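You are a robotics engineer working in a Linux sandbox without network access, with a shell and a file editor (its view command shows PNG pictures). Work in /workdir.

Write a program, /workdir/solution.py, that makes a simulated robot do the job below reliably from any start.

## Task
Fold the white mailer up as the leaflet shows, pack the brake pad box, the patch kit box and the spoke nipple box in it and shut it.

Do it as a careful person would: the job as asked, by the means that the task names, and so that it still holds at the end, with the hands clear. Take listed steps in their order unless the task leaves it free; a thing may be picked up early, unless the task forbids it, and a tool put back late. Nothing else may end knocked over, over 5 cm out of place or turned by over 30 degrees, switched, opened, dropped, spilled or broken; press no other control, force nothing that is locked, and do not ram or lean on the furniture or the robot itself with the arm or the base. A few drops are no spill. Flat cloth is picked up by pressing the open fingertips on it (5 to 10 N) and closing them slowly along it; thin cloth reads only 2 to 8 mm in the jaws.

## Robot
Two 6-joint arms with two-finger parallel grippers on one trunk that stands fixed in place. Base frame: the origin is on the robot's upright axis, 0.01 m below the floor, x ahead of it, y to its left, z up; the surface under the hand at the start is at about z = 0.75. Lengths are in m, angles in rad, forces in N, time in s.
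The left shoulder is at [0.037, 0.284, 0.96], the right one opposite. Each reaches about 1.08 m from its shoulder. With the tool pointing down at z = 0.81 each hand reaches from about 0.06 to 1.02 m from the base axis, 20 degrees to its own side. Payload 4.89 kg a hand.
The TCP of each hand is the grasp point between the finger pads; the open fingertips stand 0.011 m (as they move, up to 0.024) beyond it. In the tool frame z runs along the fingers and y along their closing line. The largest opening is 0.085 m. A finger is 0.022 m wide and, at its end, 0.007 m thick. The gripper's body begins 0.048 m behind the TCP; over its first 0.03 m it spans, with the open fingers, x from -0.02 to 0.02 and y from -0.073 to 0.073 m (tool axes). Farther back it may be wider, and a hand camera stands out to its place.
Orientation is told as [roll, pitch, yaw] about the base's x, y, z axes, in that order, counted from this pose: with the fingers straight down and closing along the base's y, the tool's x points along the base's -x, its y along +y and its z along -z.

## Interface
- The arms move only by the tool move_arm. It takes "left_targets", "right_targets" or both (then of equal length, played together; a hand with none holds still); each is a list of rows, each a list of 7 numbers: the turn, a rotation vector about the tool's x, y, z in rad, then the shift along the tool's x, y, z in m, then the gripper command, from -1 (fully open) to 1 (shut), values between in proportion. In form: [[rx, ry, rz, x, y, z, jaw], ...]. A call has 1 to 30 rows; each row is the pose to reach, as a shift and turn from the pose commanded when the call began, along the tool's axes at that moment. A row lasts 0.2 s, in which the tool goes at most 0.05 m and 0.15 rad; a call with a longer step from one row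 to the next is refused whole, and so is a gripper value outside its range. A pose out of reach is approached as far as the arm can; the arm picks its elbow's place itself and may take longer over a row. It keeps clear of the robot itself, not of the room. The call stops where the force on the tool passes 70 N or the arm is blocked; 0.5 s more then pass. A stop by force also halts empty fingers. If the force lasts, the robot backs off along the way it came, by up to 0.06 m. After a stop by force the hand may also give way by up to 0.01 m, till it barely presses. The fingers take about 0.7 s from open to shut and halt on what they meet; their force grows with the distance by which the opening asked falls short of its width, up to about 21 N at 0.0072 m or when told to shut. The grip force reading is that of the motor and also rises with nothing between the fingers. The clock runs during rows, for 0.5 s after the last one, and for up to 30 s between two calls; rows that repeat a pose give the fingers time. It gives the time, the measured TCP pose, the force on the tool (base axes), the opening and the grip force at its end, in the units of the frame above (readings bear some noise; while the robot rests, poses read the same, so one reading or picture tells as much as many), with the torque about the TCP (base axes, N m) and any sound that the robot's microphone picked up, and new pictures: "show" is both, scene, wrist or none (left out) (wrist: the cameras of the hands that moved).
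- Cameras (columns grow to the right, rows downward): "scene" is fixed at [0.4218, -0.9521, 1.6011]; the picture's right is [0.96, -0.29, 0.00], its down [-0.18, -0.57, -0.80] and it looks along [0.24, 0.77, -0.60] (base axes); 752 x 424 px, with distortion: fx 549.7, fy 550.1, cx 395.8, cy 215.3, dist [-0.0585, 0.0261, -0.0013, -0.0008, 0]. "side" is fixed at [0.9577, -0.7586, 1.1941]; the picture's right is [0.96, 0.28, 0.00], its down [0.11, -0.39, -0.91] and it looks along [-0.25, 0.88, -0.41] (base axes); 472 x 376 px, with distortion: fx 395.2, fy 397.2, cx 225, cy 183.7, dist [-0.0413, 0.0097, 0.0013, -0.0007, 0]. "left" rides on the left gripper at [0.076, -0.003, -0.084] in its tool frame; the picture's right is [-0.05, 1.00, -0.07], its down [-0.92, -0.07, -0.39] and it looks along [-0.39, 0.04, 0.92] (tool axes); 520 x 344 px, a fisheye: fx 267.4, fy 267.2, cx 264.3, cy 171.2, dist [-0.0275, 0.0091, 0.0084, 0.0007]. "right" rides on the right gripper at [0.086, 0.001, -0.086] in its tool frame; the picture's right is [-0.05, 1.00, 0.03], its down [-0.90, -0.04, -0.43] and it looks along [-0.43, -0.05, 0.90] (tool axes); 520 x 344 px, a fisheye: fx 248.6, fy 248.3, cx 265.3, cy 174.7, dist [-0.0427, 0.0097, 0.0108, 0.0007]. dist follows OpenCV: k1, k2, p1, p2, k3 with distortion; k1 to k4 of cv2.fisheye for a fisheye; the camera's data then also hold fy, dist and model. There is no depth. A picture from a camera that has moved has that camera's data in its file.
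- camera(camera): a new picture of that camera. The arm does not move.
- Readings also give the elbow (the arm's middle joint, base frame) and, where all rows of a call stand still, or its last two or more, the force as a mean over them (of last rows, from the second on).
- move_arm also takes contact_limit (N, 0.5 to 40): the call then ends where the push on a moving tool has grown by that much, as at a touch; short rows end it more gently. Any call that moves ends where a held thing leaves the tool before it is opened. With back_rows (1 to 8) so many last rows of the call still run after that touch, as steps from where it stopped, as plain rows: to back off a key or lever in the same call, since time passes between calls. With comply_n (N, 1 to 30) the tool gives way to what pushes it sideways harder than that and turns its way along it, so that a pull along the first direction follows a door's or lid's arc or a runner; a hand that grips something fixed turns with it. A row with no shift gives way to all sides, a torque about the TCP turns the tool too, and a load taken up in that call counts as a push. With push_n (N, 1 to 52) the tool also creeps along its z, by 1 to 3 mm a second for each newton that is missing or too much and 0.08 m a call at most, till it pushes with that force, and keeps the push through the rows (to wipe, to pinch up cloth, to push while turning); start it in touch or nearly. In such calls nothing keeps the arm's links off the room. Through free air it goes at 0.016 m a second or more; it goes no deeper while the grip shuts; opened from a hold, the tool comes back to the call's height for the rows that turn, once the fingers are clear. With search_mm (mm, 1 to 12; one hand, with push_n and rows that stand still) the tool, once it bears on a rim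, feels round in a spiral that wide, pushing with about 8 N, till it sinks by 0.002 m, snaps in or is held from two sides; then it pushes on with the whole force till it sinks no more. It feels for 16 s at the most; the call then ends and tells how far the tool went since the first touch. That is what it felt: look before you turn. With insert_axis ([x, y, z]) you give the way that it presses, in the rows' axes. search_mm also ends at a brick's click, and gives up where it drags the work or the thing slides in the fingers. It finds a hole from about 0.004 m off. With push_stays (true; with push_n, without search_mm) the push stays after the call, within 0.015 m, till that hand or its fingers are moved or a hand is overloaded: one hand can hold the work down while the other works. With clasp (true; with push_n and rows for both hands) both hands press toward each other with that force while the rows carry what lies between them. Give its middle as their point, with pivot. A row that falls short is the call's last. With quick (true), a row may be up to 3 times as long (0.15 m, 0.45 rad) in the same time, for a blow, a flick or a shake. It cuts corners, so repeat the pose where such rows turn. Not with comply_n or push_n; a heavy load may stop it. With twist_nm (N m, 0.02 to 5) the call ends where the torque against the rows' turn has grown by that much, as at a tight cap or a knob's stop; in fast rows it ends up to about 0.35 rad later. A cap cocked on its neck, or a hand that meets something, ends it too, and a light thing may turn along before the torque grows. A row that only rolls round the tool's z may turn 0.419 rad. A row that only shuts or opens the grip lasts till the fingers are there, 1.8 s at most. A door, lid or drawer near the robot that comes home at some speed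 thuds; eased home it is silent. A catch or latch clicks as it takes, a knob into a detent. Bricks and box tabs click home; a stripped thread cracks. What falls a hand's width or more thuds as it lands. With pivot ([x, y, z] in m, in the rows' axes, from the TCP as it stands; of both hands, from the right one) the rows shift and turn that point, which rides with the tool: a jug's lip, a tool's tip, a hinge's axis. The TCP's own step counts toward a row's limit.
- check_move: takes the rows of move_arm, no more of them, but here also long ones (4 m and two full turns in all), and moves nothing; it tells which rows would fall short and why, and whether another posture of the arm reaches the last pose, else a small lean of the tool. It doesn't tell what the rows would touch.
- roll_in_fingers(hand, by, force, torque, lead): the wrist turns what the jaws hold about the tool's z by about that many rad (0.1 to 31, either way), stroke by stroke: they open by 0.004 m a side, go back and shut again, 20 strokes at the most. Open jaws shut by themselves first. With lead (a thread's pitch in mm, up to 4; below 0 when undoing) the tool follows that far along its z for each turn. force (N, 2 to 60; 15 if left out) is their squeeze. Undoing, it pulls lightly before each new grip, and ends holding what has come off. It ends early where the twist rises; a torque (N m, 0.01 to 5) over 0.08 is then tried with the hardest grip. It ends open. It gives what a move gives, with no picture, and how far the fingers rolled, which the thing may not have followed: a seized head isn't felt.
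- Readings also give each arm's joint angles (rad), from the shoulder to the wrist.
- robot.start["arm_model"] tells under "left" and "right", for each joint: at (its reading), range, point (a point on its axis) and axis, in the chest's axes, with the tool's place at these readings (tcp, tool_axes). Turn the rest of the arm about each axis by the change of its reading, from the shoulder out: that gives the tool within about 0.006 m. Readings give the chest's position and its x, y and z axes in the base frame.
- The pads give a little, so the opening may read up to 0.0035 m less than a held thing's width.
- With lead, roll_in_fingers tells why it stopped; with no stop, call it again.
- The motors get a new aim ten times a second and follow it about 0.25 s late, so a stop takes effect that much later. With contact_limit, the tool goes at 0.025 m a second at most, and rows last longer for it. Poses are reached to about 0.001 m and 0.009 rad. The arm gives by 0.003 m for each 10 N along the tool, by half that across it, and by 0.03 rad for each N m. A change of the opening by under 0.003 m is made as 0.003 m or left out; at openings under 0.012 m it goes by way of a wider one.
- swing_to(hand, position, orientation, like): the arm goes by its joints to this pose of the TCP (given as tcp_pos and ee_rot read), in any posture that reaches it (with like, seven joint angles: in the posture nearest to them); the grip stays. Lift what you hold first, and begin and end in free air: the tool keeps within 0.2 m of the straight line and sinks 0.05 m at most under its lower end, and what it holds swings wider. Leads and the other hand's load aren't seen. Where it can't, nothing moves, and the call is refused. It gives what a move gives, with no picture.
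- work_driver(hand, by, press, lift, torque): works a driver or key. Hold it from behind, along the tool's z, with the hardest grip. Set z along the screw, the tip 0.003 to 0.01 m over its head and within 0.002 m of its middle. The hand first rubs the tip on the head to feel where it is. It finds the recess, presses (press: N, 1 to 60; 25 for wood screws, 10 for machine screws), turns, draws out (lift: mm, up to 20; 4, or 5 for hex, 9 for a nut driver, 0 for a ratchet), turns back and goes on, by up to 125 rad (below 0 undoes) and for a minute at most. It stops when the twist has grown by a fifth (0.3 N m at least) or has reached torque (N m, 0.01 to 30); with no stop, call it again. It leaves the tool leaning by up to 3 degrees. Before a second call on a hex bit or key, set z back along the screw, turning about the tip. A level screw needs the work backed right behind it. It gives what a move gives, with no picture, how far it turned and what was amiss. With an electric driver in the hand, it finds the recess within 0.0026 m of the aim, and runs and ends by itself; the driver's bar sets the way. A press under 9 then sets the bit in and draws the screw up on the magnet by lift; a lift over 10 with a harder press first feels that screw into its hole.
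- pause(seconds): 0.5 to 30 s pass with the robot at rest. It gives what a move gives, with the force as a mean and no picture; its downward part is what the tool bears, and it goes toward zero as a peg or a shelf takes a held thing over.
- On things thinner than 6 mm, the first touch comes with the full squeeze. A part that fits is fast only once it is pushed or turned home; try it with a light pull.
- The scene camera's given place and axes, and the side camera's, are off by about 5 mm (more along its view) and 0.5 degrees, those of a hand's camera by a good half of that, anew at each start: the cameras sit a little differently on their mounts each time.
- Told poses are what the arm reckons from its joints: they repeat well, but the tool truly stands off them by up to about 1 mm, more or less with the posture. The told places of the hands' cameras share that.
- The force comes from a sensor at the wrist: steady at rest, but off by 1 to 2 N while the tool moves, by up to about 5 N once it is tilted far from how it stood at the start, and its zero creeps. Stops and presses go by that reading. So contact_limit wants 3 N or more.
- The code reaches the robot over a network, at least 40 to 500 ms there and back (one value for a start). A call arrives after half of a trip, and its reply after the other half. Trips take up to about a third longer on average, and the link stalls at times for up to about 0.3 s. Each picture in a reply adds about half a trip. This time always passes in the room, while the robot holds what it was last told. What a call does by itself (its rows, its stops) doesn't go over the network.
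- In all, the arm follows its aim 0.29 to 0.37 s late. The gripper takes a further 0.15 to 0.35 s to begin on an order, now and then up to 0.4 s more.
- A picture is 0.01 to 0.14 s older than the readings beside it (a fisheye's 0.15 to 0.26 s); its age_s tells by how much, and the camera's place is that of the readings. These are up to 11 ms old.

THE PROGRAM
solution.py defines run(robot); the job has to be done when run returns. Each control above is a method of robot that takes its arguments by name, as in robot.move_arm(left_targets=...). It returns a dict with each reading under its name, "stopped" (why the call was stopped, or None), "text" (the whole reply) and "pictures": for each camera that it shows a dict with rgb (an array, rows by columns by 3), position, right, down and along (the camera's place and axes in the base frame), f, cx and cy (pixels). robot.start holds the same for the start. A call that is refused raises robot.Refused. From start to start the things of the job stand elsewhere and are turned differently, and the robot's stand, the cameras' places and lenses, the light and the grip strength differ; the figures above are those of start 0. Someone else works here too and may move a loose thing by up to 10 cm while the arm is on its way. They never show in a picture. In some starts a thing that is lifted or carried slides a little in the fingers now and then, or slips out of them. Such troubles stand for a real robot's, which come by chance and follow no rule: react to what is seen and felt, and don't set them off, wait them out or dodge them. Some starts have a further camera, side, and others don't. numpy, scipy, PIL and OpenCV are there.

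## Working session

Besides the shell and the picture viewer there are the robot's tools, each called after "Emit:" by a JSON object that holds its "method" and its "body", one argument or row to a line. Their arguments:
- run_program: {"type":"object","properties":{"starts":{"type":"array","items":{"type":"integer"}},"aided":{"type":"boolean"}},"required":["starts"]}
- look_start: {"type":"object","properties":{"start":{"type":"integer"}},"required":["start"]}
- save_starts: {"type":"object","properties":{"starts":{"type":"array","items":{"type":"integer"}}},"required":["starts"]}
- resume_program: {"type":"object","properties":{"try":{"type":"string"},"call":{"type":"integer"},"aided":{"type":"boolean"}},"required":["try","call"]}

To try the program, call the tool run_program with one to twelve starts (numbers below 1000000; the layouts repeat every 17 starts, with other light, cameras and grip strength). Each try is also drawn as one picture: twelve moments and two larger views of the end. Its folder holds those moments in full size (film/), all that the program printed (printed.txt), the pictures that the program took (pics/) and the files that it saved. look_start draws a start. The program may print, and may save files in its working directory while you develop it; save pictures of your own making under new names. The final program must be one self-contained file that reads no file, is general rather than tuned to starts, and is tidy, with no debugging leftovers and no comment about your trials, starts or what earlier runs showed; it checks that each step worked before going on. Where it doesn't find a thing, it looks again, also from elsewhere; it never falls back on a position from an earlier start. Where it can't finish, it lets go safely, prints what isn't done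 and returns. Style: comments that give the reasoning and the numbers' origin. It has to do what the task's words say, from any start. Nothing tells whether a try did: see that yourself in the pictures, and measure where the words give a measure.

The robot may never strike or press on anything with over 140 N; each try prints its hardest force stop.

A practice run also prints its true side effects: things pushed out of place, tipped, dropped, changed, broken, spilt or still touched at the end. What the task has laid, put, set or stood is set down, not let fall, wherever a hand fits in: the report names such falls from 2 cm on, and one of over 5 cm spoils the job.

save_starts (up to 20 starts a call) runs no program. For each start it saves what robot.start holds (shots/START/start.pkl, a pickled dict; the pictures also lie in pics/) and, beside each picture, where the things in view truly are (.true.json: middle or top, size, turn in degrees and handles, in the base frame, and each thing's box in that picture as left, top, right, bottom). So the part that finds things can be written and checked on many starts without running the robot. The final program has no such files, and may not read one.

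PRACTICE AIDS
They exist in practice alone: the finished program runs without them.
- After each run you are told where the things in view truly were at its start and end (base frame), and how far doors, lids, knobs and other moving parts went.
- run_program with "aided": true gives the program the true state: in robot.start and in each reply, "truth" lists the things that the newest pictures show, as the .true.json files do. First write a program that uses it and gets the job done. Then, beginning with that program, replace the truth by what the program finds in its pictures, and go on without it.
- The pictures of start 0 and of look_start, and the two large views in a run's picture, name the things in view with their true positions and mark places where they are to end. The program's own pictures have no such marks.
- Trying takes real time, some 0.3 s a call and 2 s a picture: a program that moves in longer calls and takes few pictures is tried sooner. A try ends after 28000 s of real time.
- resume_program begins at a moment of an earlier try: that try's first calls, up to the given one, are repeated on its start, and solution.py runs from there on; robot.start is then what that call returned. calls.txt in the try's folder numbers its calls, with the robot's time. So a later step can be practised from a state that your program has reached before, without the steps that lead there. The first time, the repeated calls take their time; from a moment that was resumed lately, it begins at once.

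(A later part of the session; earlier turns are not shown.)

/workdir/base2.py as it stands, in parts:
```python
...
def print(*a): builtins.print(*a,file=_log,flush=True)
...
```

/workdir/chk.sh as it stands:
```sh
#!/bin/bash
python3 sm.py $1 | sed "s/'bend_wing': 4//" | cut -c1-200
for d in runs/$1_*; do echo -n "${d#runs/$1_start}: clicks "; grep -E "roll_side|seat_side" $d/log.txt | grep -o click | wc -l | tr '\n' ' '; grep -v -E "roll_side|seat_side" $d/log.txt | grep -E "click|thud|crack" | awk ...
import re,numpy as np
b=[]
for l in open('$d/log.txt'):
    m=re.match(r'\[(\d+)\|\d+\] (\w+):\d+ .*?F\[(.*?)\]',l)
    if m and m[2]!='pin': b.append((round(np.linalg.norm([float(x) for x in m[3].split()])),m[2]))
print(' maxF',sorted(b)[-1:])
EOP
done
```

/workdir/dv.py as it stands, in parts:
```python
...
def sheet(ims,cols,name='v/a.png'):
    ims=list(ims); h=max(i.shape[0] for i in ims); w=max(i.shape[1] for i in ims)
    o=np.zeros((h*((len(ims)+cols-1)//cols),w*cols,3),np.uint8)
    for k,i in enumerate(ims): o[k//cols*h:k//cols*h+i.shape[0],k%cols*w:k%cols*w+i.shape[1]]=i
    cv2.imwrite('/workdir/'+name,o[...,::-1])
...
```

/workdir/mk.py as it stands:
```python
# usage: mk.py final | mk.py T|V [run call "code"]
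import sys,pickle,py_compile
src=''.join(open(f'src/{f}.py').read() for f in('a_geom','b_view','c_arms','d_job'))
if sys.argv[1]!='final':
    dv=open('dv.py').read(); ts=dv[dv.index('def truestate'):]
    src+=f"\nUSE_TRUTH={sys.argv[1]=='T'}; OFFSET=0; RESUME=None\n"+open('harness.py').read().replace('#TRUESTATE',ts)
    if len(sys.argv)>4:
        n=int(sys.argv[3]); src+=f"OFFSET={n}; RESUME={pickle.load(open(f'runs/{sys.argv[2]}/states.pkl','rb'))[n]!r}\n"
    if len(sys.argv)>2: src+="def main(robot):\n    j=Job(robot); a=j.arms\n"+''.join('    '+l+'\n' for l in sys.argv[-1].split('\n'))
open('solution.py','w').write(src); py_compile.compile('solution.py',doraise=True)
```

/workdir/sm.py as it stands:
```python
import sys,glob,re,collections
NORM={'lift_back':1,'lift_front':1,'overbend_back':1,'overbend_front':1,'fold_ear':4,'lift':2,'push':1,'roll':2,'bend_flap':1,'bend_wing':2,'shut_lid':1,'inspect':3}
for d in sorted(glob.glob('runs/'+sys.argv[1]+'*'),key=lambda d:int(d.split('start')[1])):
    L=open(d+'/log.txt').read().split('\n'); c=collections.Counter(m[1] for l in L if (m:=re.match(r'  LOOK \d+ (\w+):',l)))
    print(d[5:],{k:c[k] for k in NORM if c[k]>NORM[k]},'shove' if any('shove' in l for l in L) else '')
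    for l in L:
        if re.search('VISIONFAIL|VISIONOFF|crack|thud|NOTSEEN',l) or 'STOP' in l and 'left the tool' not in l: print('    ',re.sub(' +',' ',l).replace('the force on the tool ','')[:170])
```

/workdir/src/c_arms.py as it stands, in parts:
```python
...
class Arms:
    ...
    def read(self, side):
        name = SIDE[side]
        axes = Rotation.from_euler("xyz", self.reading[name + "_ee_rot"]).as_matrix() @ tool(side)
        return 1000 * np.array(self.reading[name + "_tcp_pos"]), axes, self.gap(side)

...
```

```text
truly, at the end (base frame, m): white mailer middle [0.516, -0.071, 0.735], turned -90.0 degrees; brake pad box middle [0.518, -0.018, 0.744], turned 0.0 degrees; white mailer inside top [0.52, -0.071, 0.737], turned -90.0 degrees; patch kit box middle [0.52, -0.124, 0.744], turned 180.0 degrees; spoke nipple box middle [0.52, -0.072, 0.745], turned 180.0 degrees; white mailer left wall top middle [0.516, 0.019, 0.8], turned to 90.2 degrees (shut 90.0, open 0.0); white mailer right wall top middle [0.516, -0.161, 0.8], turned to 93.8 degrees (shut 90.0, open 0.0); white mailer right front ear middle [0.484, -0.161, 0.767], turned to 89.5 degrees (shut 90.0, open 0.0); white mailer left outer wall middle [0.516, 0.023, 0.768], turned to 89.6 degrees (shut 90.0, open 0.0); white mailer right outer wall middle [0.516, -0.164, 0.768], turned to 89.6 degrees (shut 90.0, open 0.0); white mailer left lid wing middle [0.518, 0.011, 0.774], turned to 90.3 degrees (shut 90.0, open 0.0); white mailer right lid wing middle [0.517, -0.153, 0.774], turned to 89.8 degrees (shut 90.0, open 0.0); white mailer left inner wall middle [0.516, 0.015, 0.768], turned to 89.2 degrees (shut 90.0, open 0.0); white mailer right inner wall middle [0.516, -0.157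, 0.768], turned to 85.6 degrees (shut 90.0, open 0.0); white mailer left back ear middle [0.547, 0.019, 0.766], turned to 89.5 degrees (shut 90.0, open 0.0); white mailer right back ear middle [0.547, -0.161, 0.766], turned to 89.5 degrees (shut 90.0, open 0.0)
truly, parts that move: white mailer left back ear turns from 90 (shut) to 0 (open) degrees: 0 at the start, -32.8 to 152.9 on the way, 89.5 at the end; white mailer left lid wing turns from 90 (shut) to 0 (open) degrees: 0 at the start, -0.6 to 166.3 on the way, 90.3 at the end; white mailer left outer wall turns from 90 (shut) to 0 (open) degrees: -0 at the start, -0.2 to 90.4 on the way, 89.6 at the end; white mailer back wall turns from 90 (shut) to 0 (open) degrees: -0 at the start, -0 to 92.4 on the way, 91.1 at the end; white mailer left wall top turns from 90 (shut) to 0 (open) degrees: 0 at the start, -0.6 to 98.9 on the way, 90.2 at the end; white mailer lid turns from 90 (shut) to 0 (open) degrees: -0 at the start, -58.8 to 91.2 on the way, 91.2 at the end; white mailer left inner wall turns from 90 (shut) to 0 (open) degrees: 0 at the start, 0 to 99.3 on the way, 89.2 at the end; white mailer tuck flap turns from 90 (shut) to 0 (open) degrees: -0 at the start, -0.8 to 117.6 on the way, 88.4 at the end
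The mailer is folded, packed and shut.

start 529855: the program ran to its end; ended at 1156 s after 537 calls; force stops 0; side effects: none; picture: runs/084_start529855/film.png
truly, at the start (base frame, m): white mailer middle [0.6, -0.004, 0.748], turned -99.0 degrees; brake pad box middle [0.582, 0.326, 0.754], turned -140.0 degrees; white mailer inside top [0.604, -0.005, 0.749], turned -99.0 degrees; patch kit box middle [0.609, -0.322, 0.754], turned -90.0 degrees; spoke nipple box middle [0.726, -0.36, 0.754], turned -88.0 degrees; white mailer left inner wall middle [0.631, 0.191, 0.748], turned to 0.0 degrees (shut 90.0, open 0.0); white mailer left wall top middle [0.625, 0.156, 0.748], turned to 0.0 degrees (shut 90.0, open 0.0); white mailer left outer wall middle [0.62, 0.121, 0.748], turned to -0.0 degrees (shut 90.0, open 0.0); white mailer left front ear middle [0.531, 0.123, 0.748], turned to -0.0 degrees (shut 90.0, open 0.0); white mailer left back ear middle [0.705, 0.096, 0.748], turned to 0.0 degrees (shut 90.0, open 0.0); white mailer left lid wing middle [0.791, 0.074, 0.748], turned to 0.0 degrees (shut 90.0, open 0.0); white mailer right inner wall middle [0.57, -0.199, 0.748], turned to 0.0 degrees (shut 90.0, open 0.0); white mailer front wall middle [0.513, 0.01, 0.748], turned to 0.0 degrees (shut 90.0, open 0.0); white mailer right wall top middle [0.576, -0.164, 0.748], turned to 0.0 degrees (shut 90.0, open 0.0); white mailer back wall middle [0.689, -0.018, 0.748], turned to -0.0 degrees (shut 90.0, open 0.0); orange t-shirt middle [0.853, -0.57, 0.776], its own corners (two of the hem, then the upper outer ends) [[0.774, -0.552, 0.748], [0.843, -0.599, 0.751], [0.843, -0.656, 0.747], [0.794, -0.483, 0.747]], the middle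 of its top edge [0.952, -0.592, 0.755], 18% lying open
truly, at the end (base frame, m): white mailer middle [0.611, 0.004, 0.748], turned -89.0 degrees; brake pad box middle [0.613, 0.055, 0.757], turned -180.0 degrees; white mailer inside top [0.615, 0.004, 0.749], turned -89.0 degrees; patch kit box middle [0.614, -0.048, 0.757], turned -179.0 degrees; spoke nipple box middle [0.613, 0.004, 0.757], turned -179.0 degrees; white mailer right wall top middle [0.612, -0.086, 0.813], turned to 93.7 degrees (shut 90.0, open 0.0); white mailer left wall top middle [0.61, 0.094, 0.813], turned to 91.9 degrees (shut 90.0, open 0.0); white mailer right front ear middle [0.58, -0.086, 0.779], turned to 89.5 degrees (shut 90.0, open 0.0); white mailer left front ear middle [0.578, 0.094, 0.779], turned to 89.5 degrees (shut 90.0, open 0.0); white mailer right outer wall middle [0.612, -0.089, 0.781], turned to 89.6 degrees (shut 90.0, open 0.0); white mailer left outer wall middle [0.61, 0.098, 0.781], turned to 89.6 degrees (shut 90.0, open 0.0); white mailer right lid wing middle [0.613, -0.078, 0.787], turned to 89.1 degrees (shut 90.0, open 0.0); white mailer left lid wing middle [0.611, 0.087, 0.787], turned to 89.1 degrees (shut 90.0, open 0.0); white mailer right inner wall middle [0.612, -0.082, 0.78], turned to 85.7 degrees (shut 90.0, open 0.0); white mailer left inner wall middle [0.61, 0.091, 0.781], turned to 87.5 degrees (shut 90.0, open 0.0); white mailer left back ear middle [0.641, 0.095, 0.779], turned to 89.5 degrees (shut 90.0, open 0.0)
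truly, parts that move: white mailer left inner wall turns from 90 (shut) to 0 (open) degrees: 0 at the start, 0 to 101.8 on the way, 87.5 at the end; white mailer left wall top turns from 90 (shut) to 0 (open) degrees: 0 at the start, -0.7 to 98.2 on the way, 91.9 at the end; white mailer left outer wall turns from 90 (shut) to 0 (open) degrees: -0 at the start, -0.9 to 90.4 on the way, 89.6 at the end; white mailer left front ear turns from 90 (shut) to 0 (open) degrees: -0 at the start, -14 to 160.4 on the way, 89.5 at the end; white mailer left back ear turns from 90 (shut) to 0 (open) degrees: 0 at the start, -16.3 to 155.2 on the way, 89.5 at the end; white mailer left lid wing turns from 90 (shut) to 0 (open) degrees: 0 at the start, 0 to 164.4 on the way, 89.1 at the end; white mailer right inner wall turns from 90 (shut) to 0 (open) degrees: 0 at the start, 0 to 110.6 on the way, 85.7 at the end; white mailer front wall turns from 90 (shut) to 0 (open) degrees: 0 at the start, 0 to 143.4 on the way, 89.3 at the end
The mailer is folded, packed and shut.
```

View /workdir/runs/084_start371869/film.png

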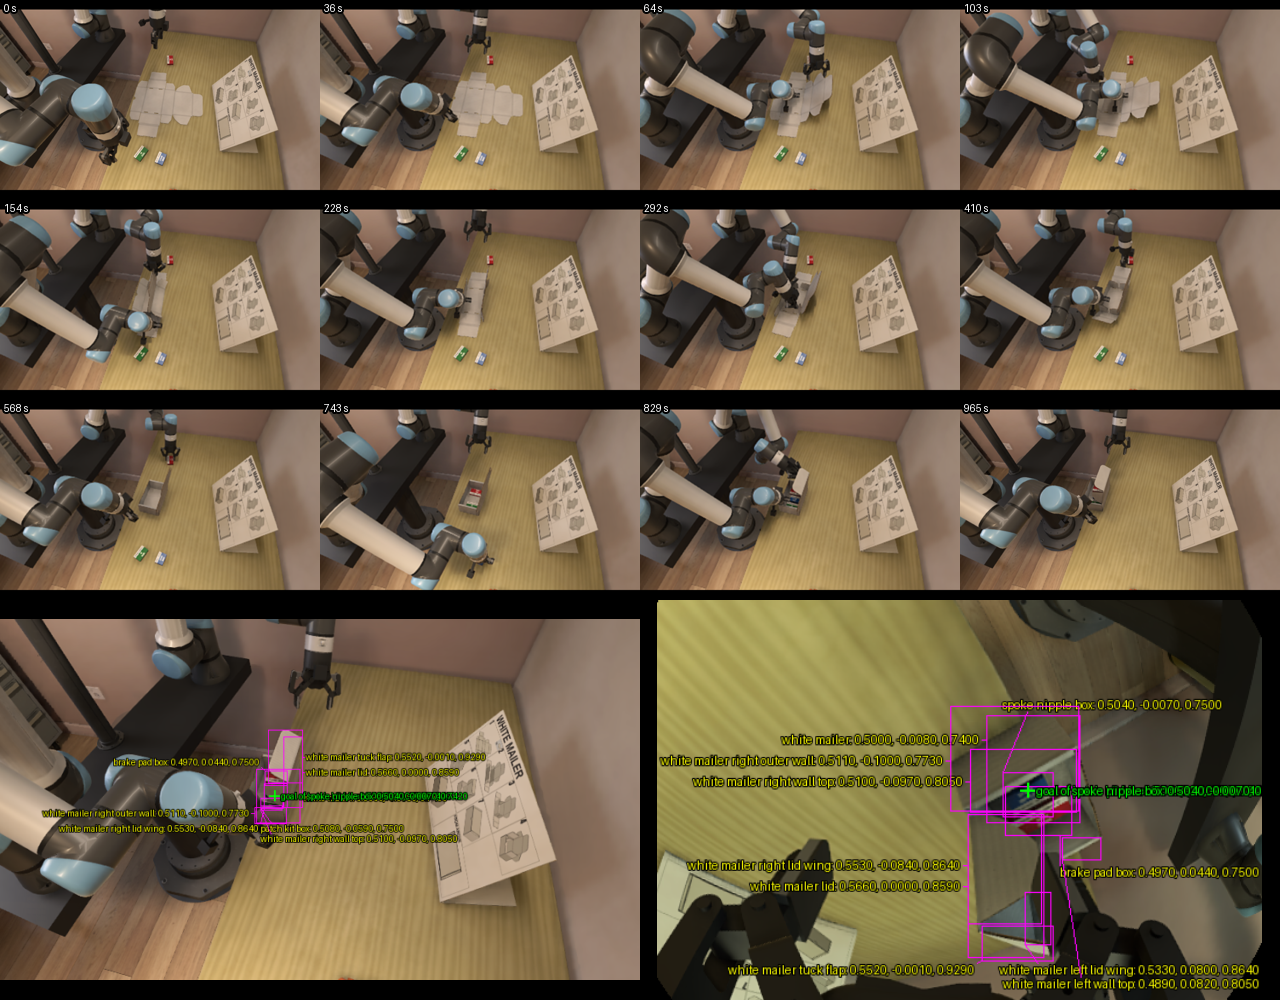

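```bash
cd /workdir; tail -32 runs/084_start371869/calls.txt | cut -c1-200; ls runs/084_start371869/pics | tail -14 | tr '\n' ' '; ls runs/084_start371869 runs/084_start371869/film; tail -20 runs/084_start561940/calls.txt | cut -c1-200
```

```text
444 883.1 s move_arm
445 885.6 s move_arm
446 888.7 s move_arm
447 892.5 s move_arm
448 895.1 s move_arm
449 897.8 s move_arm
450 899.6 s move_arm
451 901.4 s move_arm
452 903.8 s move_arm
453 904.0 s camera
454 905.0 s check_move
455 907.0 s move_arm
456 908.5 s move_arm
457 910.3 s move_arm
458 913.5 s move_arm
459 919.1 s move_arm
460 928.1 s move_arm
461 931.9 s move_arm
462 934.9 s move_arm
463 936.9 s move_arm
464 938.6 s move_arm
465 944.2 s pause
466 946.4 s move_arm
467 947.7 s move_arm
468 949.1 s move_arm
469 950.9 s move_arm
470 952.9 s move_arm
471 955.0 s move_arm
472 955.2 s camera
473 959.0 s move_arm
474 959.1 s camera
475 964.7 s move_arm
461_left.json 461_left.png 480_left.json 480_left.png 482_right.json 482_right.png 487_right.json 487_right.png 505_right.json 505_right.png 525_left.json 525_left.png 527_left.json 527_left.png runs/084_start371869:
calls.txt
film
film.png
pics
printed.txt
solution.py

runs/084_start371869/film:
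00_0s.png
01_36s.png
02_64s.png
03_103s.png
04_154s.png
05_228s.png
06_292s.png
07_410s.png
08_568s.png
09_743s.png
10_829s.png
11_965s.png
441 871.8 s camera
442 872.8 s check_move
443 875.7 s move_arm
444 877.2 s move_arm
445 879.0 s move_arm
446 882.1 s move_arm
447 888.1 s move_arm
448 895.4 s move_arm
449 899.1 s move_arm
450 902.8 s move_arm
451 905.4 s move_arm
452 909.7 s move_arm
453 915.3 s pause
454 917.4 s move_arm
455 919.4 s move_arm
456 920.7 s move_arm
457 921.7 s move_arm
458 923.6 s move_arm
459 925.8 s move_arm
460 925.8 s camera
```

```bash
cd /workdir && python3 - <<'E'
exec(open('dv.py').read())
fs=sorted(glob.glob('runs/084_start371869/pics/*.png'))[-9:]
print(fs)
sheet([cv2.imread(f)[...,::-1] for f in fs],3)
E
```

```text
['runs/084_start371869/pics/450_left.png', 'runs/084_start371869/pics/455_left.png', 'runs/084_start371869/pics/461_left.png', 'runs/084_start371869/pics/480_left.png', 'runs/084_start371869/pics/482_right.png', 'runs/084_start371869/pics/487_right.png', 'runs/084_start371869/pics/505_right.png', 'runs/084_start371869/pics/525_left.png', 'runs/084_start371869/pics/527_left.png']
```

View /workdir/v/a.png

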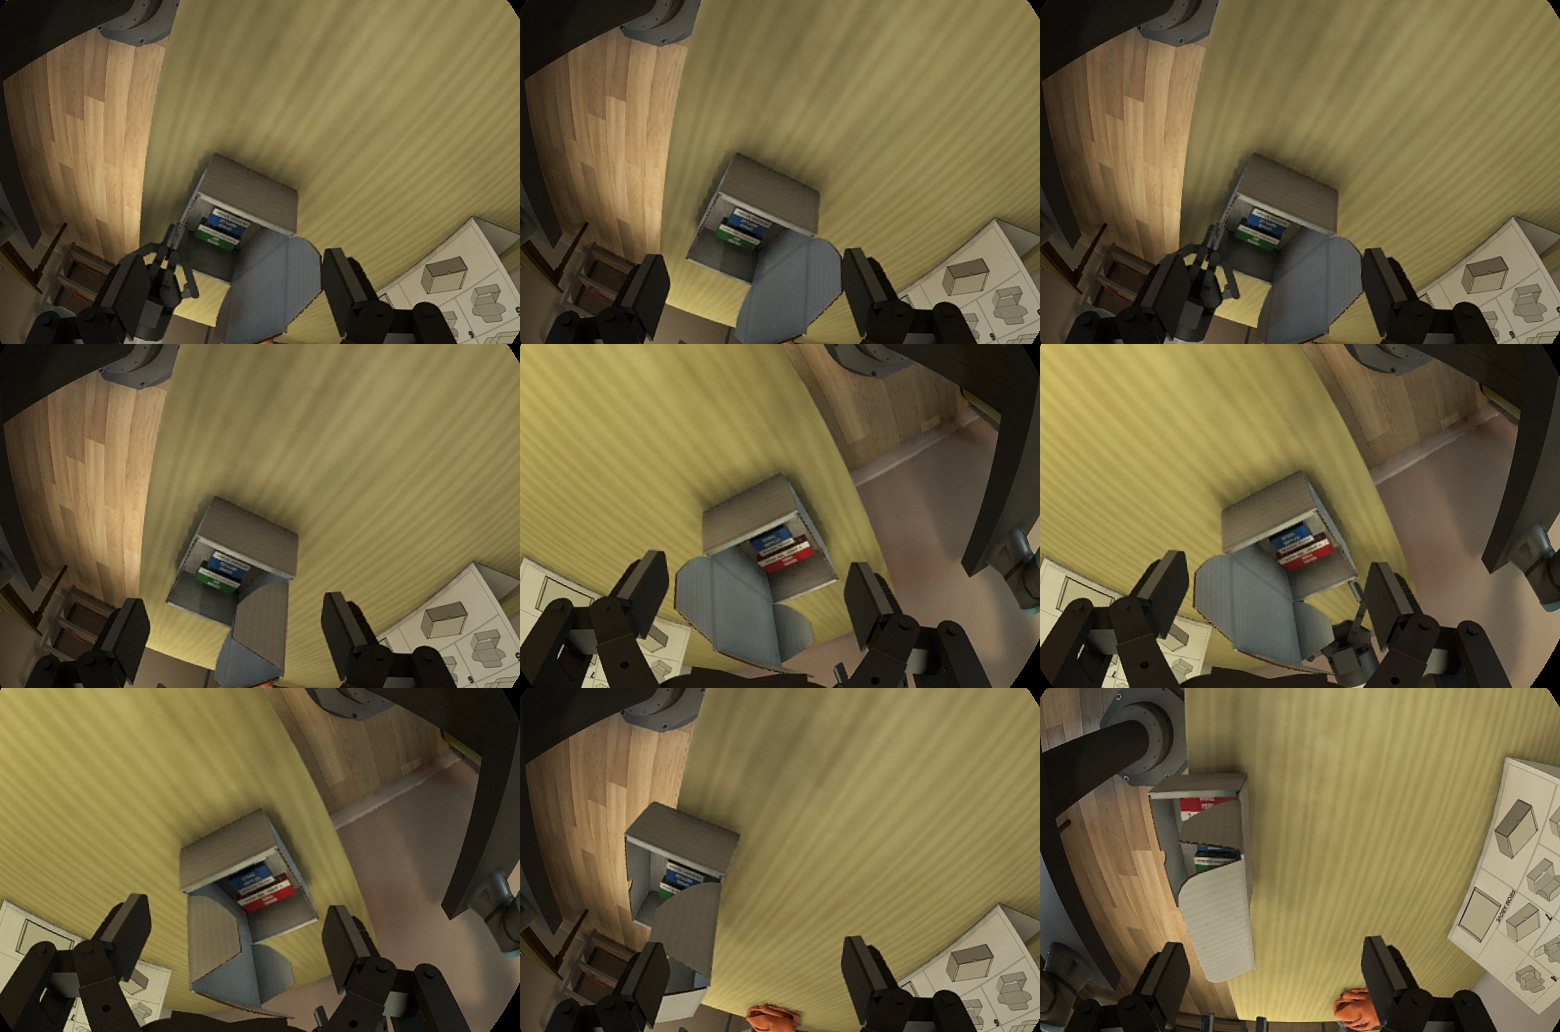

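```bash
cd /workdir && python3 mk.py V
```

```text
(no output)
```

Emit:
{"method": "run_program", "body": {
  "starts": [371869,561940,529855],
  "aided": true
}}

```text
start 371869: the program ran to its end; ended at 1020 s after 504 calls; force stops 0; side effects: none; picture: runs/085_start371869/film.png
truly, at the start (base frame, m): white mailer middle [0.602, -0.002, 0.74], turned -80.0 degrees; brake pad box middle [0.603, 0.356, 0.747], turned -73.0 degrees; white mailer inside top [0.606, -0.002, 0.742], turned -80.0 degrees; patch kit box middle [0.648, -0.321, 0.747], turned -107.0 degrees; spoke nipple box middle [0.747, -0.316, 0.747], turned -96.0 degrees; white mailer left inner wall middle [0.569, 0.192, 0.74], turned to 0.0 degrees (shut 90.0, open 0.0); white mailer left wall top middle [0.575, 0.157, 0.74], turned to 0.0 degrees (shut 90.0, open 0.0); white mailer left outer wall middle [0.581, 0.122, 0.74], turned to -0.0 degrees (shut 90.0, open 0.0); white mailer left back ear middle [0.669, 0.126, 0.74], turned to 0.0 degrees (shut 90.0, open 0.0); white mailer left front ear middle [0.496, 0.096, 0.74], turned to -0.0 degrees (shut 90.0, open 0.0); white mailer right inner wall middle [0.635, -0.197, 0.74], turned to 0.0 degrees (shut 90.0, open 0.0); white mailer left lid wing middle [0.758, 0.132, 0.74], turned to 0.0 degrees (shut 90.0, open 0.0); white mailer back wall middle [0.69, 0.013, 0.74], turned to -0.0 degrees (shut 90.0, open 0.0); white mailer right wall top middle [0.629, -0.162, 0.74], turned to 0.0 degrees (shut 90.0, open 0.0); white mailer front wall middle [0.514, -0.017, 0.74], turned to 0.0 degrees (shut 90.0, open 0.0); white mailer right outer wall middle [0.623, -0.127, 0.74], turned to -0.0 degrees (shut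 90.0, open 0.0)
truly, at the end (base frame, m): white mailer middle [0.547, 0.046, 0.74], turned -65.0 degrees; brake pad box middle [0.526, 0.095, 0.75], turned 25.0 degrees; white mailer inside top [0.551, 0.048, 0.742], turned -65.0 degrees; patch kit box middle [0.572, 0.001, 0.75], turned -156.0 degrees; spoke nipple box middle [0.55, 0.048, 0.75], turned -156.0 degrees; white mailer left lid wing middle [0.55, 0.138, 0.863], turned to 89.5 degrees (shut 90.0, open 0.0); white mailer tuck flap middle [0.59, 0.066, 0.928], turned to 68.0 degrees (shut 90.0, open 0.0); white mailer lid middle [0.606, 0.073, 0.86], turned to -8.3 degrees (shut 90.0, open 0.0); white mailer left wall top middle [0.51, 0.128, 0.805], turned to 93.0 degrees (shut 90.0, open 0.0); white mailer left back ear middle [0.538, 0.141, 0.772], turned to 89.5 degrees (shut 90.0, open 0.0); white mailer left outer wall middle [0.508, 0.131, 0.773], turned to 89.6 degrees (shut 90.0, open 0.0); white mailer left inner wall middle [0.511, 0.125, 0.773], turned to 86.3 degrees (shut 90.0, open 0.0); white mailer left front ear middle [0.481, 0.115, 0.772], turned to 89.5 degrees (shut 90.0, open 0.0); white mailer back wall middle [0.599, 0.07, 0.773], turned to 90.1 degrees (shut 90.0, open 0.0); white mailer right lid wing middle [0.618, -0.011, 0.863], turned to 90.4 degrees (shut 90.0, open 0.0); white mailer right wall top middle [0.585, -0.036, 0.805], turned to 92.9 degrees (shut 90.0, open 0.0)
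truly, parts that move: white mailer left inner wall turns from 90 (shut) to 0 (open) degrees: 0 at the start, 0 to 109.8 on the way, 86.3 at the end; white mailer left wall top turns from 90 (shut) to 0 (open) degrees: 0 at the start, 0 to 99 on the way, 93 at the end; white mailer left outer wall turns from 90 (shut) to 0 (open) degrees: -0 at the start, -0 to 90.4 on the way, 89.6 at the end; white mailer left back ear turns from 90 (shut) to 0 (open) degrees: 0 at the start, -32.7 to 155.1 on the way, 89.5 at the end; white mailer left front ear turns from 90 (shut) to 0 (open) degrees: -0 at the start, -26.2 to 161.6 on the way, 89.5 at the end; white mailer right inner wall turns from 90 (shut) to 0 (open) degrees: 0 at the start, 0 to 103.5 on the way, 86.4 at the end; white mailer left lid wing turns from 90 (shut) to 0 (open) degrees: 0 at the start, -0.1 to 165.3 on the way, 89.5 at the end; white mailer back wall turns from 90 (shut) to 0 (open) degrees: -0 at the start, -0 to 92.4 on the way, 90.1 at the end
The mailer is folded, packed and shut.

start 561940: the program ran to its end; ended at 921 s after 453 calls; force stops 0; side effects: none; picture: runs/085_start561940/film.png
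truly, at the start (base frame, m): white mailer middle [0.646, -0.029, 0.745], turned -109.0 degrees; brake pad box middle [0.636, 0.342, 0.752], turned 27.0 degrees; white mailer inside top [0.65, -0.031, 0.746], turned -109.0 degrees; patch kit box middle [0.664, -0.325, 0.751], turned -103.0 degrees; spoke nipple box middle [0.771, -0.307, 0.752], turned -95.0 degrees; white mailer right inner wall middle [0.58, -0.215, 0.745], turned to 0.0 degrees (shut 90.0, open 0.0); white mailer right wall top middle [0.592, -0.182, 0.745], turned to 0.0 degrees (shut 90.0, open 0.0); white mailer left front ear middle [0.602, 0.108, 0.745], turned to -0.0 degrees (shut 90.0, open 0.0); white mailer right outer wall middle [0.604, -0.148, 0.745], turned to -0.0 degrees (shut 90.0, open 0.0); white mailer right front ear middle [0.525, -0.108, 0.745], turned to -0.0 degrees (shut 90.0, open 0.0); white mailer right back ear middle [0.69, -0.167, 0.745], turned to 0.0 degrees (shut 90.0, open 0.0); white mailer front wall middle [0.563, 0.0, 0.745], turned to 0.0 degrees (shut 90.0, open 0.0); white mailer left outer wall middle [0.688, 0.09, 0.745], turned to -0.0 degrees (shut 90.0, open 0.0); white mailer left wall top middle [0.7, 0.123, 0.745], turned to 0.0 degrees (shut 90.0, open 0.0); white mailer left inner wall middle [0.712, 0.157, 0.745], turned to 0.0 degrees (shut 90.0, open 0.0); white mailer right lid wing middle [0.777, -0.188, 0.745], turned to 0.0 degrees (shut 90.0, open 0.0)
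truly, at the end (base frame, m): white mailer middle [0.642, -0.011, 0.745], turned -88.0 degrees; brake pad box middle [0.642, 0.04, 0.755], turned 2.0 degrees; white mailer inside top [0.646, -0.011, 0.746], turned -88.0 degrees; patch kit box middle [0.646, -0.063, 0.754], turned -178.0 degrees; spoke nipple box middle [0.645, -0.012, 0.755], turned -178.0 degrees; white mailer left wall top middle [0.638, 0.079, 0.81], turned to 90.4 degrees (shut 90.0, open 0.0); white mailer right wall top middle [0.646, -0.101, 0.81], turned to 92.7 degrees (shut 90.0, open 0.0); white mailer left outer wall middle [0.638, 0.082, 0.778], turned to 89.6 degrees (shut 90.0, open 0.0); white mailer left front ear middle [0.606, 0.078, 0.776], turned to 89.5 degrees (shut 90.0, open 0.0); white mailer left lid wing middle [0.64, 0.07, 0.784], turned to 92.6 degrees (shut 90.0, open 0.0); white mailer left inner wall middle [0.638, 0.075, 0.778], turned to 88.9 degrees (shut 90.0, open 0.0); white mailer right front ear middle [0.614, -0.102, 0.776], turned to 89.5 degrees (shut 90.0, open 0.0); white mailer left back ear middle [0.669, 0.08, 0.776], turned to 89.5 degrees (shut 90.0, open 0.0); white mailer right outer wall middle [0.646, -0.104, 0.778], turned to 89.6 degrees (shut 90.0, open 0.0); white mailer right lid wing middle [0.646, -0.093, 0.784], turned to 90.6 degrees (shut 90.0, open 0.0); white mailer right inner wall middle [0.645, -0.097, 0.778], turned to 86.7 degrees (shut 90.0, open 0.0)
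truly, parts that move: white mailer right inner wall turns from 90 (shut) to 0 (open) degrees: 0 at the start, 0 to 102.7 on the way, 86.7 at the end; white mailer right wall top turns from 90 (shut) to 0 (open) degrees: 0 at the start, 0 to 99.3 on the way, 92.7 at the end; white mailer left front ear turns from 90 (shut) to 0 (open) degrees: -0 at the start, -25.8 to 162.3 on the way, 89.5 at the end; white mailer right outer wall turns from 90 (shut) to 0 (open) degrees: -0 at the start, -0 to 90.4 on the way, 89.6 at the end; white mailer right front ear turns from 90 (shut) to 0 (open) degrees: -0 at the start, -25.8 to 160.4 on the way, 89.5 at the end; white mailer right back ear turns from 90 (shut) to 0 (open) degrees: 0 at the start, -35.2 to 156.4 on the way, 89.5 at the end; white mailer front wall turns from 90 (shut) to 0 (open) degrees: 0 at the start, 0 to 147.2 on the way, 89.2 at the end; white mailer left outer wall turns from 90 (shut) to 0 (open) degrees: -0 at the start, -0.3 to 90.4 on the way, 89.6 at the end
The mailer is folded, packed and shut.

start 529855: the program ran to its end; ended at 1083 s after 499 calls; force stops 0; side effects: none; picture: runs/085_start529855/film.png
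truly, at the start (base frame, m): white mailer middle [0.6, -0.004, 0.748], turned -99.0 degrees; brake pad box middle [0.582, 0.326, 0.754], turned -140.0 degrees; white mailer inside top [0.604, -0.005, 0.749], turned -99.0 degrees; patch kit box middle [0.609, -0.322, 0.754], turned -90.0 degrees; spoke nipple box middle [0.726, -0.36, 0.754], turned -88.0 degrees; white mailer left inner wall middle [0.631, 0.191, 0.748], turned to 0.0 degrees (shut 90.0, open 0.0); white mailer left wall top middle [0.625, 0.156, 0.748], turned to 0.0 degrees (shut 90.0, open 0.0); white mailer left outer wall middle [0.62, 0.121, 0.748], turned to -0.0 degrees (shut 90.0, open 0.0); white mailer left front ear middle [0.531, 0.123, 0.748], turned to -0.0 degrees (shut 90.0, open 0.0); white mailer left back ear middle [0.705, 0.096, 0.748], turned to 0.0 degrees (shut 90.0, open 0.0); white mailer left lid wing middle [0.791, 0.074, 0.748], turned to 0.0 degrees (shut 90.0, open 0.0); white mailer right inner wall middle [0.57, -0.199, 0.748], turned to 0.0 degrees (shut 90.0, open 0.0); white mailer front wall middle [0.513, 0.01, 0.748], turned to 0.0 degrees (shut 90.0, open 0.0); white mailer right wall top middle [0.576, -0.164, 0.748], turned to 0.0 degrees (shut 90.0, open 0.0); white mailer back wall middle [0.689, -0.018, 0.748], turned to -0.0 degrees (shut 90.0, open 0.0); orange t-shirt middle [0.853, -0.57, 0.776], its own corners (two of the hem, then the upper outer ends) [[0.774, -0.552, 0.748], [0.843, -0.599, 0.751], [0.843, -0.656, 0.747], [0.794, -0.483, 0.747]], the middle of its top edge [0.952, -0.592, 0.755], 18% lying open
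truly, at the end (base frame, m): white mailer middle [0.616, 0.004, 0.748], turned -89.0 degrees; brake pad box middle [0.619, 0.055, 0.757], turned -179.0 degrees; white mailer inside top [0.62, 0.005, 0.749], turned -89.0 degrees; patch kit box middle [0.618, -0.049, 0.757], turned -179.0 degrees; spoke nipple box middle [0.617, 0.003, 0.757], turned -179.0 degrees; white mailer right wall top middle [0.617, -0.086, 0.813], turned to 93.0 degrees (shut 90.0, open 0.0); white mailer left wall top middle [0.615, 0.095, 0.813], turned to 90.8 degrees (shut 90.0, open 0.0); white mailer right front ear middle [0.585, -0.086, 0.779], turned to 89.5 degrees (shut 90.0, open 0.0); white mailer right outer wall middle [0.617, -0.089, 0.781], turned to 89.6 degrees (shut 90.0, open 0.0); white mailer left front ear middle [0.583, 0.094, 0.779], turned to 89.5 degrees (shut 90.0, open 0.0); white mailer right lid wing middle [0.618, -0.078, 0.787], turned to 89.1 degrees (shut 90.0, open 0.0); white mailer left outer wall middle [0.614, 0.098, 0.781], turned to 89.6 degrees (shut 90.0, open 0.0); white mailer right inner wall middle [0.617, -0.082, 0.781], turned to 86.4 degrees (shut 90.0, open 0.0); white mailer left lid wing middle [0.616, 0.086, 0.787], turned to 90.2 degrees (shut 90.0, open 0.0); white mailer left inner wall middle [0.615, 0.091, 0.781], turned to 88.6 degrees (shut 90.0, open 0.0); white mailer right back ear middle [0.648, -0.085, 0.779], turned to 89.5 degrees (shut 90.0, open 0.0)
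truly, parts that move: white mailer left inner wall turns from 90 (shut) to 0 (open) degrees: 0 at the start, 0 to 101.6 on the way, 88.6 at the end; white mailer left wall top turns from 90 (shut) to 0 (open) degrees: 0 at the start, -0.7 to 98.1 on the way, 90.8 at the end; white mailer left outer wall turns from 90 (shut) to 0 (open) degrees: -0 at the start, -0.9 to 90.4 on the way, 89.6 at the end; white mailer left front ear turns from 90 (shut) to 0 (open) degrees: -0 at the start, -12.6 to 160.3 on the way, 89.5 at the end; white mailer left back ear turns from 90 (shut) to 0 (open) degrees: 0 at the start, -16.5 to 154 on the way, 89.5 at the end; white mailer left lid wing turns from 90 (shut) to 0 (open) degrees: 0 at the start, 0 to 164.8 on the way, 90.2 at the end; white mailer right inner wall turns from 90 (shut) to 0 (open) degrees: 0 at the start, 0 to 109.9 on the way, 86.4 at the end; white mailer front wall turns from 90 (shut) to 0 (open) degrees: 0 at the start, 0 to 142.7 on the way, 89.5 at the end
The mailer is folded, packed and shut.
```

```bash
cd /workdir && tail -32 runs/085_start371869/log.txt | cut -c1-250; ./chk.sh 085 | cut -c1-200; grep -n "white=" runs/085_start371869/log.txt | cut -c1-180 | head -30; tail -14 runs/085_start561940/log.txt | cut -c1-200
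```

```text
[468|930] bend_wing:1463 r[ 46.3 -85.5 116.6] F[ 0.8 -8.7 -0.3] g2.6/85 lT=93 rW=87 white=[ 0 -3  4]1/0 brake=[ 0 48 13]1/0 patch=[  4 -55  13]1/0 spoke=[ 3 -4 13]1/0  
[469|932] bend_wing:1464 r[ 49.5 -93.9 116.2] F[-0.9 -9.5  2.5] g2.6/85 rW=51  
[471|934] bend_wing:1465 r[ 48.2 -92.6 115.5] F[-2.2 -2.5 -0.3] g30.0/0 rW=44 white=[-1 -9  3]0/0 brake=[ 0 42 13]0/0 patch=[  1 -60  13]0/0 spoke=[ 2 -8 13]0/0  
[472|936] travel:631 r[   6.7 -130.2  147.4] F[-1.8 -2.6 -0.8] g30.0/0   
[473|938] bend_wing:1467 r[  70.6 -126.2  114.2] F[-2.1 -1.7  0.4] g41.9/0 rW=41 white=[  0 -11   3]1/0 patch=[  5 -62  13]1/0 spoke=[  4 -11  13]1/0  
[474|941] bend_wing:1468 r[ 45.6 -85.6 114.8] F[-1.6 -3.2  0.5] g41.9/1 rW=109 white=[-2 -9  5]-1/1 patch=[  0 -59  15]-1/1 spoke=[ 0 -8 14]-1/1  
[475|945] bend_wing:1470 r[ 55.3 -44.1 114.5] F[-1.8 -0.9  1.1] g14.9/1 Lid=-6 rW=168 white=[ -1 -10   3]0/0 patch=[  2 -61  13]0/0 spoke=[ 2 -9 13]0/0  
[476|948] bend_wing:1473 r[ 27.1 -45.  116.5] F[-0.5 -3.1  0.8] g71.9/1 Lid=0 rW=95 white=[-2 -8  4]-1/0 patch=[  0 -58  13]-1/0 spoke=[ 1 -7 13]-1/0  
[477|950] travel:631 r[  28.6 -123.6  157.9] F[-1.7 -0.7  0.5] g71.9/0 rW=91  
[478|952] travel:631 l[  0.2 113.5  97.3] F[-1.7 -0.4  2.8] g84.8/0 Lid=-2  
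[479|954] travel:631 l[-31.  201.6 190.2] F[-1.2 -0.2  3.1] g84.8/0   
[480|956] travel:631 r[ -48.5 -198.1  191. ] F[-0.5 -1.1  0.2] g85.1/0   
  LOOK 481 bend_wing:1477 1s q0.37 Lid=-2 rW=91 d[-2.  -9.4 -0.1] ERR[0.6 0.3 0.3] lT:89/93 rT:90/93
[483|960] pin:830 r[ -0.7 -95.3 131.2] F[-0.9 -0.7  0.5] g85.1/0   
[484|961] pin:831 r[  0.5 -96.   72.6] F[-1.1 -1.4  0.6] g85.1/0   
[485|963] pin:832 r[  1.3 -97.1  68.1] F[-2.7 -4.4 22.4] g86.5/11   
[486|966] close_lid:1506 l[ 25.9  -0.2 162.9] F[-0.3 -0.1  1.5] g84.8/0   
[488|972] close_lid:1509 l[-49.5  -0.6 127.3] F[ 1.1 -0.4  4.3] g85.1/2 Lid=4 T=76 white=[-59  10   3]-0/0 brake=[-56  62  13]-1/0 patch=[-57 -42  13]-0/0 spoke=[-56  10  13]-1/0  
[490|982] close_lid:1511 l[-33.4  -0.1 125.5] F[-0.2  0.4  1.6] g64.4/70 Lid=-22 T=141 white=[-150   10   60]-0/21 brake=[-146   61   68]-0/21 patch=[-144  -42   67]-0/21 spoke=[-144   10   67]-0/21  
[491|986] close_lid:1513 l[-10.4  -0.3 107.1] F[-0.6 -0.2  1.8] g64.4/70 white=[-123   10   35]-0/18 brake=[-119   62   44]-0/18 patch=[-118  -41   43]-0/18 spoke=[-118   10   43]-0/18  
[492|989] close_lid:1514 l[-18.1  -0.7 104.6] F[12.8  1.3 39.8] g64.7/70 Lid=1 white=[-120    9   22]1/20 brake=[-116   61   31]-0/20 patch=[-114  -43   30]-0/20 spoke=[-114    9   30]-0/20  
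[493|992] close_lid:1517 l[-27.3  -0.6  95.8] F[ 3.5 -0.4 10.5] g64.4/8 Lid=-41 white=[-125    8    3]1/0 brake=[-124   60   13]1/0 patch=[-121  -43   13]-0/0 spoke=[-122    8   13]-0/0  
[494|994] press_lid:1522 l[-26.5  -0.6  96.8] F[ 0.9 -1.2  5.3] g63.7/7 Lid=-38 white=[-125    8    5]1/2 brake=[-124   60   15]1/2 patch=[-121  -43   15]-0/2 spoke=[-121    8   14]-0/2  TOUCH
[496|1002] travel:631 l[-28.7  -0.1 106.5] F[-0.1  0.  -0.2] g62.7/68 Lid=-24 white=[-145    9   35]1/19 brake=[-140   61   44]1/19 patch=[-138  -42   43]-0/19 spoke=[-138    9   43]-0/19  
[497|1004] travel:631 l[-28.2   0.  176.4] F[-0.5 -0.7  0. ] g63.4/68 white=[-143    9  103]1/17 brake=[-139   61  112]1/17 patch=[-137  -42  111]-0/17 spoke=[-137    9  111]-0/17  
[498|1005] travel:631 r[   0.4 -114.    96.8] F[-0.6 -0.6 -0.2] g85.1/0   
[499|1007] travel:631 r[ -48.6 -198.4  189.2] F[-1.  -0.9 -0.4] g84.8/0   
[500|1009] travel:631 l[-31.8 201.5 190. ] F[-1.7 -0.6  3.5] g85.1/0 Lid=-8 T=68 white=[-61  61   3]23/0 brake=[-80 111  13]23/0 patch=[-38  15  13]22/0 spoke=[-58  63  13]22/0  
  LOOK 501 shut_lid:1540 2s q0.23 Lid=89 T=52 d[-63.1  56.9  22.4] ERR[ 0.3 -1.5 -0. ] Lid:89/-8 T:52/68 lbE:87/90 lT:89/93 rT:90/93
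[502|1014] travel:631 l[ -4.7 110.1 280.4] F[-1.2 -0.1  2.5] g85.1/0   
  LOOK 503 shut_lid:1540 4s q0.23 Lid=89 T=57 d[-63.5  57.3  22.1] ERR[ 0.1 -1.3 -0.1] B:94/90 Lid:89/-8 T:57/68 lT:90/93 rT:90/93
[504|1020] travel:631 l[-31.9 201.7 190.1] F[-1.6  0.1  3.5] g85.1/0   
085_start371869 {, 'shut_lid': 2, 'inspect': 5} shove
      SPOT 82 spoke [ 106.2 -332.7 76.8 53.8 38.3] ERR[13.1 -1.7 0.3 -0.2 -0.7] VISIONOFF
085_start529855 {} 
      SPOT 80 spoke [ 173.4 -337.4 -81.6 50.2 37. ] ERR[10.7 2.3 -1.5 -1.8 -1. ] VISIONOFF
      SPOT 212 brake [-47.2 383.9 42.5 75.2 43. ] ERR[ 3.1 -23.8 -2.2 -10.8 0. ] VISIONOFF
085_start561940 {} 
      SPOT 77 patch [ 112.9 -269. -81.7 59.7 39.3] ERR[ 3.5 4.3 2.3 -7.3 -0.7] VISIONOFF
      SPOT 81 spoke [ 219.7 -218.5 -76. 55.9 40. ] ERR[13.9 -0.7 0.1 -1.1 -1. ] VISIONOFF
371869: clicks 4  maxF [(42, 'close_lid')]
529855: clicks 4  maxF [(30, 'lift_front')]
561940: clicks 4  maxF [(31, 'lift_front')]
26:[36|82] lift_front:975 r[146.3  29.4  18.3] F[-0.7 -1.4  0.2] g0.0/64 white=[12  1 37]0/36  
29:[39|95] lift_front:980 r[27.9 30.1 18.1] F[-0.5  0.3 16.5] g0.0/64 F=32 B=34 lO=4 rO=2 white=[ 2  1 17]0/14  
30:[40|96] lift_front:984 l[-108.2   44.6   52.6] F[-4.4 -0.4  0.2] g0.0/80 F=40 lO=2 white=[ 1  1 13]0/10  
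32:[42|99] lift_front:984 l[-108.4   45.    46.4] F[-4.2  0.   0.2] g0.0/80 F=44 white=[1 1 9]-1/6  
33:[43|100] lift_front:985 r[27.2 30.1 12.2] F[-0.7 -0.4 12.3] g0.0/81 F=47 white=[1 1 7]-1/4  
34:[44|101] lift_front:984 l[-107.7   45.2   37.5] F[-2.5  0.3  0.9] g0.0/81 F=43 lO=0 rO=0 white=[6 1 3]-2/0  
57:[68|173] overbend_front:1031 l[-25.  -23.7  35.1] F[-11.8   0.4  14.6] g0.0/81 F=143 lfE=-12 rfE=-12 white=[1 1 3]-1/0  
76:[88|226] hold_front:844 r[-56.5 -22.6  39.8] F[-0.9 -1.1  0.1] g2.6/86 B=86 white=[-1 -1  4]-1/1  
77:[89|229] square_up:1077 r[-55.6 -22.3  39.6] F[-0.7 -1.5  0.1] g2.6/85 white=[1 0 4]0/1  
119:[131|326] bear_on:908 r[   0.9 -238.1    2.2] F[ 1.  -5.2  2.3] g0.0/82 white=[-1  2  4]0/1  
121:[134|338] lift_edge:926 r[   0.1 -103.9  134.3] F[ 0.4 -0.5  0.2] g0.0/80 rO=84 rT=8 rI=7 white=[-1  0  4]-1/1  
179:[193|480] roll_side:1177 r[ -2.5 -90.8  13.9] F[ 1.1 -2.2  0.5] g9.2/4 rT=77 rI=103 white=[-1 -1  5]-0/1  
188:[202|498] let_go:861 l[-56.8  20.4  39.6] F[-2.7 -0.1  3.8] g34.7/0 white=[ 0 -2  3]0/0  
284:[408|816] place:1325 r[ 3.   0.4 16.7] F[-1.7 -0.5  3.8] g39.3/2 white=[-1  1  3]-0/0 patch=[  2 -46  13]-1/0 spoke=[ 2  1 20]-0/1  TOUCH
344:[468|930] bend_wing:1463 r[ 46.3 -85.5 116.6] F[ 0.8 -8.7 -0.3] g2.6/85 lT=93 rW=87 white=[ 0 -3  4]1/0 brake=[ 0 48 13]1/0 patch=[  4 -55  13]1/0 spoke=[ 3 -4 13]1/0  
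346:[471|934] bend_wing:1465 r[ 48.2 -92.6 115.5] F[-2.2 -2.5 -0.3] g30.0/0 rW=44 white=[-1 -9  3]0/0 brake=[ 0 42 13]0/0 patch=[  1 -60  13]0/0 spoke=[ 2 -8 13]0/0  
348:[473|938] bend_wing:1467 r[  70.6 -126.2  114.2] F[-2.1 -1.7  0.4] g41.9/0 rW=41 white=[  0 -11   3]1/0 patch=[  5 -62  13]1/0 spoke=[  4 -11  13]1/0  
349:[474|941] bend_wing:1468 r[ 45.6 -85.6 114.8] F[-1.6 -3.2  0.5] g41.9/1 rW=109 white=[-2 -9  5]-1/1 patch=[  0 -59  15]-1/1 spoke=[ 0 -8 14]-1/1  
350:[475|945] bend_wing:1470 r[ 55.3 -44.1 114.5] F[-1.8 -0.9  1.1] g14.9/1 Lid=-6 rW=168 white=[ -1 -10   3]0/0 patch=[  2 -61  13]0/0 spoke=[ 2 -9 13]0/0  
351:[476|948] bend_wing:1473 r[ 27.1 -45.  116.5] F[-0.5 -3.1  0.8] g71.9/1 Lid=0 rW=95 white=[-2 -8  4]-1/0 patch=[  0 -58  13]-1/0 spoke=[ 1 -7 13]-1/0  
361:[488|972] close_lid:1509 l[-49.5  -0.6 127.3] F[ 1.1 -0.4  4.3] g85.1/2 Lid=4 T=76 white=[-59  10   3]-0/0 brake=[-56  62  13]-1/0 patch=[-57 -42  13]-0/0 spoke=[-56  10  13]-1
362:[490|982] close_lid:1511 l[-33.4  -0.1 125.5] F[-0.2  0.4  1.6] g64.4/70 Lid=-22 T=141 white=[-150   10   60]-0/21 brake=[-146   61   68]-0/21 patch=[-144  -42   67]-0/21 spoke
363:[491|986] close_lid:1513 l[-10.4  -0.3 107.1] F[-0.6 -0.2  1.8] g64.4/70 white=[-123   10   35]-0/18 brake=[-119   62   44]-0/18 patch=[-118  -41   43]-0/18 spoke=[-118   10   
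364:[492|989] close_lid:1514 l[-18.1  -0.7 104.6] F[12.8  1.3 39.8] g64.7/70 Lid=1 white=[-120    9   22]1/20 brake=[-116   61   31]-0/20 patch=[-114  -43   30]-0/20 spoke=[-114   
365:[493|992] close_lid:1517 l[-27.3  -0.6  95.8] F[ 3.5 -0.4 10.5] g64.4/8 Lid=-41 white=[-125    8    3]1/0 brake=[-124   60   13]1/0 patch=[-121  -43   13]-0/0 spoke=[-122    8 
366:[494|994] press_lid:1522 l[-26.5  -0.6  96.8] F[ 0.9 -1.2  5.3] g63.7/7 Lid=-38 white=[-125    8    5]1/2 brake=[-124   60   15]1/2 patch=[-121  -43   15]-0/2 spoke=[-121    8 
367:[496|1002] travel:631 l[-28.7  -0.1 106.5] F[-0.1  0.  -0.2] g62.7/68 Lid=-24 white=[-145    9   35]1/19 brake=[-140   61   44]1/19 patch=[-138  -42   43]-0/19 spoke=[-138    9
368:[497|1004] travel:631 l[-28.2   0.  176.4] F[-0.5 -0.7  0. ] g63.4/68 white=[-143    9  103]1/17 brake=[-139   61  112]1/17 patch=[-137  -42  111]-0/17 spoke=[-137    9  111]-0
371:[500|1009] travel:631 l[-31.8 201.5 190. ] F[-1.7 -0.6  3.5] g85.1/0 Lid=-8 T=68 white=[-61  61   3]23/0 brake=[-80 111  13]23/0 patch=[-38  15  13]22/0 spoke=[-58  63  13]22/0
[438|873] pin:832 r[  0.5 -96.7  66.9] F[-3.3 -1.6 25.1] g86.1/5   
[439|877] close_lid:1506 l[ 28.1   0.3 161.6] F[ 0.7 -1.1  0.3] g83.5/0   
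[440|883] close_lid:1509 l[-49.5  -0.4 126.5] F[ 1.3 -0.6  2.8] g83.5/1 Lid=50  
[442|891] close_lid:1511 l[-33.9   0.3 123.3] F[0.4 0.1 2.3] g51.6/1 Lid=48 T=66 white=[-5  8  3]1/0 brake=[-3 59 13]1/0 patch=[ -2 -44  12]1/0 spoke=[-2  8 13]1/0  
[443|894] close_lid:1513 l[-11.8  -0.3 105.8] F[-3.  -1.   4.5] g51.9/3 T=120  
[444|898] close_lid:1514 l[-22.3   0.1  83. ] F[ 1.8 -1.5  3.6] g52.5/4 Lid=64  
[445|900] close_lid:1517 l[-27.5   0.1  92.3] F[ 2.3 -0.3  3.2] g63.2/2 T=105  
[446|904] press_lid:1522 l[-30.7   0.4  69. ] F[ 2.5 -0.5  8.1] g63.5/2 Lid=91 T=88  
[448|913] travel:631 l[-33.9  -0.2  77.5] F[ 0.8 -0.1  0. ] g63.2/0   
[449|915] travel:631 l[-34.   -0.3 147.4] F[ 0.8 -0.7  0. ] g63.2/0   
[450|917] travel:631 r[  -0.3 -114.1   95.3] F[-0.7 -0.5  1. ] g85.3/0   
[451|919] travel:631 r[ -48.3 -197.8  190.3] F[-0.6 -0.3  0.7] g85.3/0   
[452|921] travel:631 l[-32.  201.4 190.2] F[-0.2 -2.6  1.6] g85.3/0   
  LOOK 453 shut_lid:1540 1s q0.36 Lid=91 T=86 d[-5.7  9.9  0.4] ERR[-0.2  1.   0.3] rT:90/93
```

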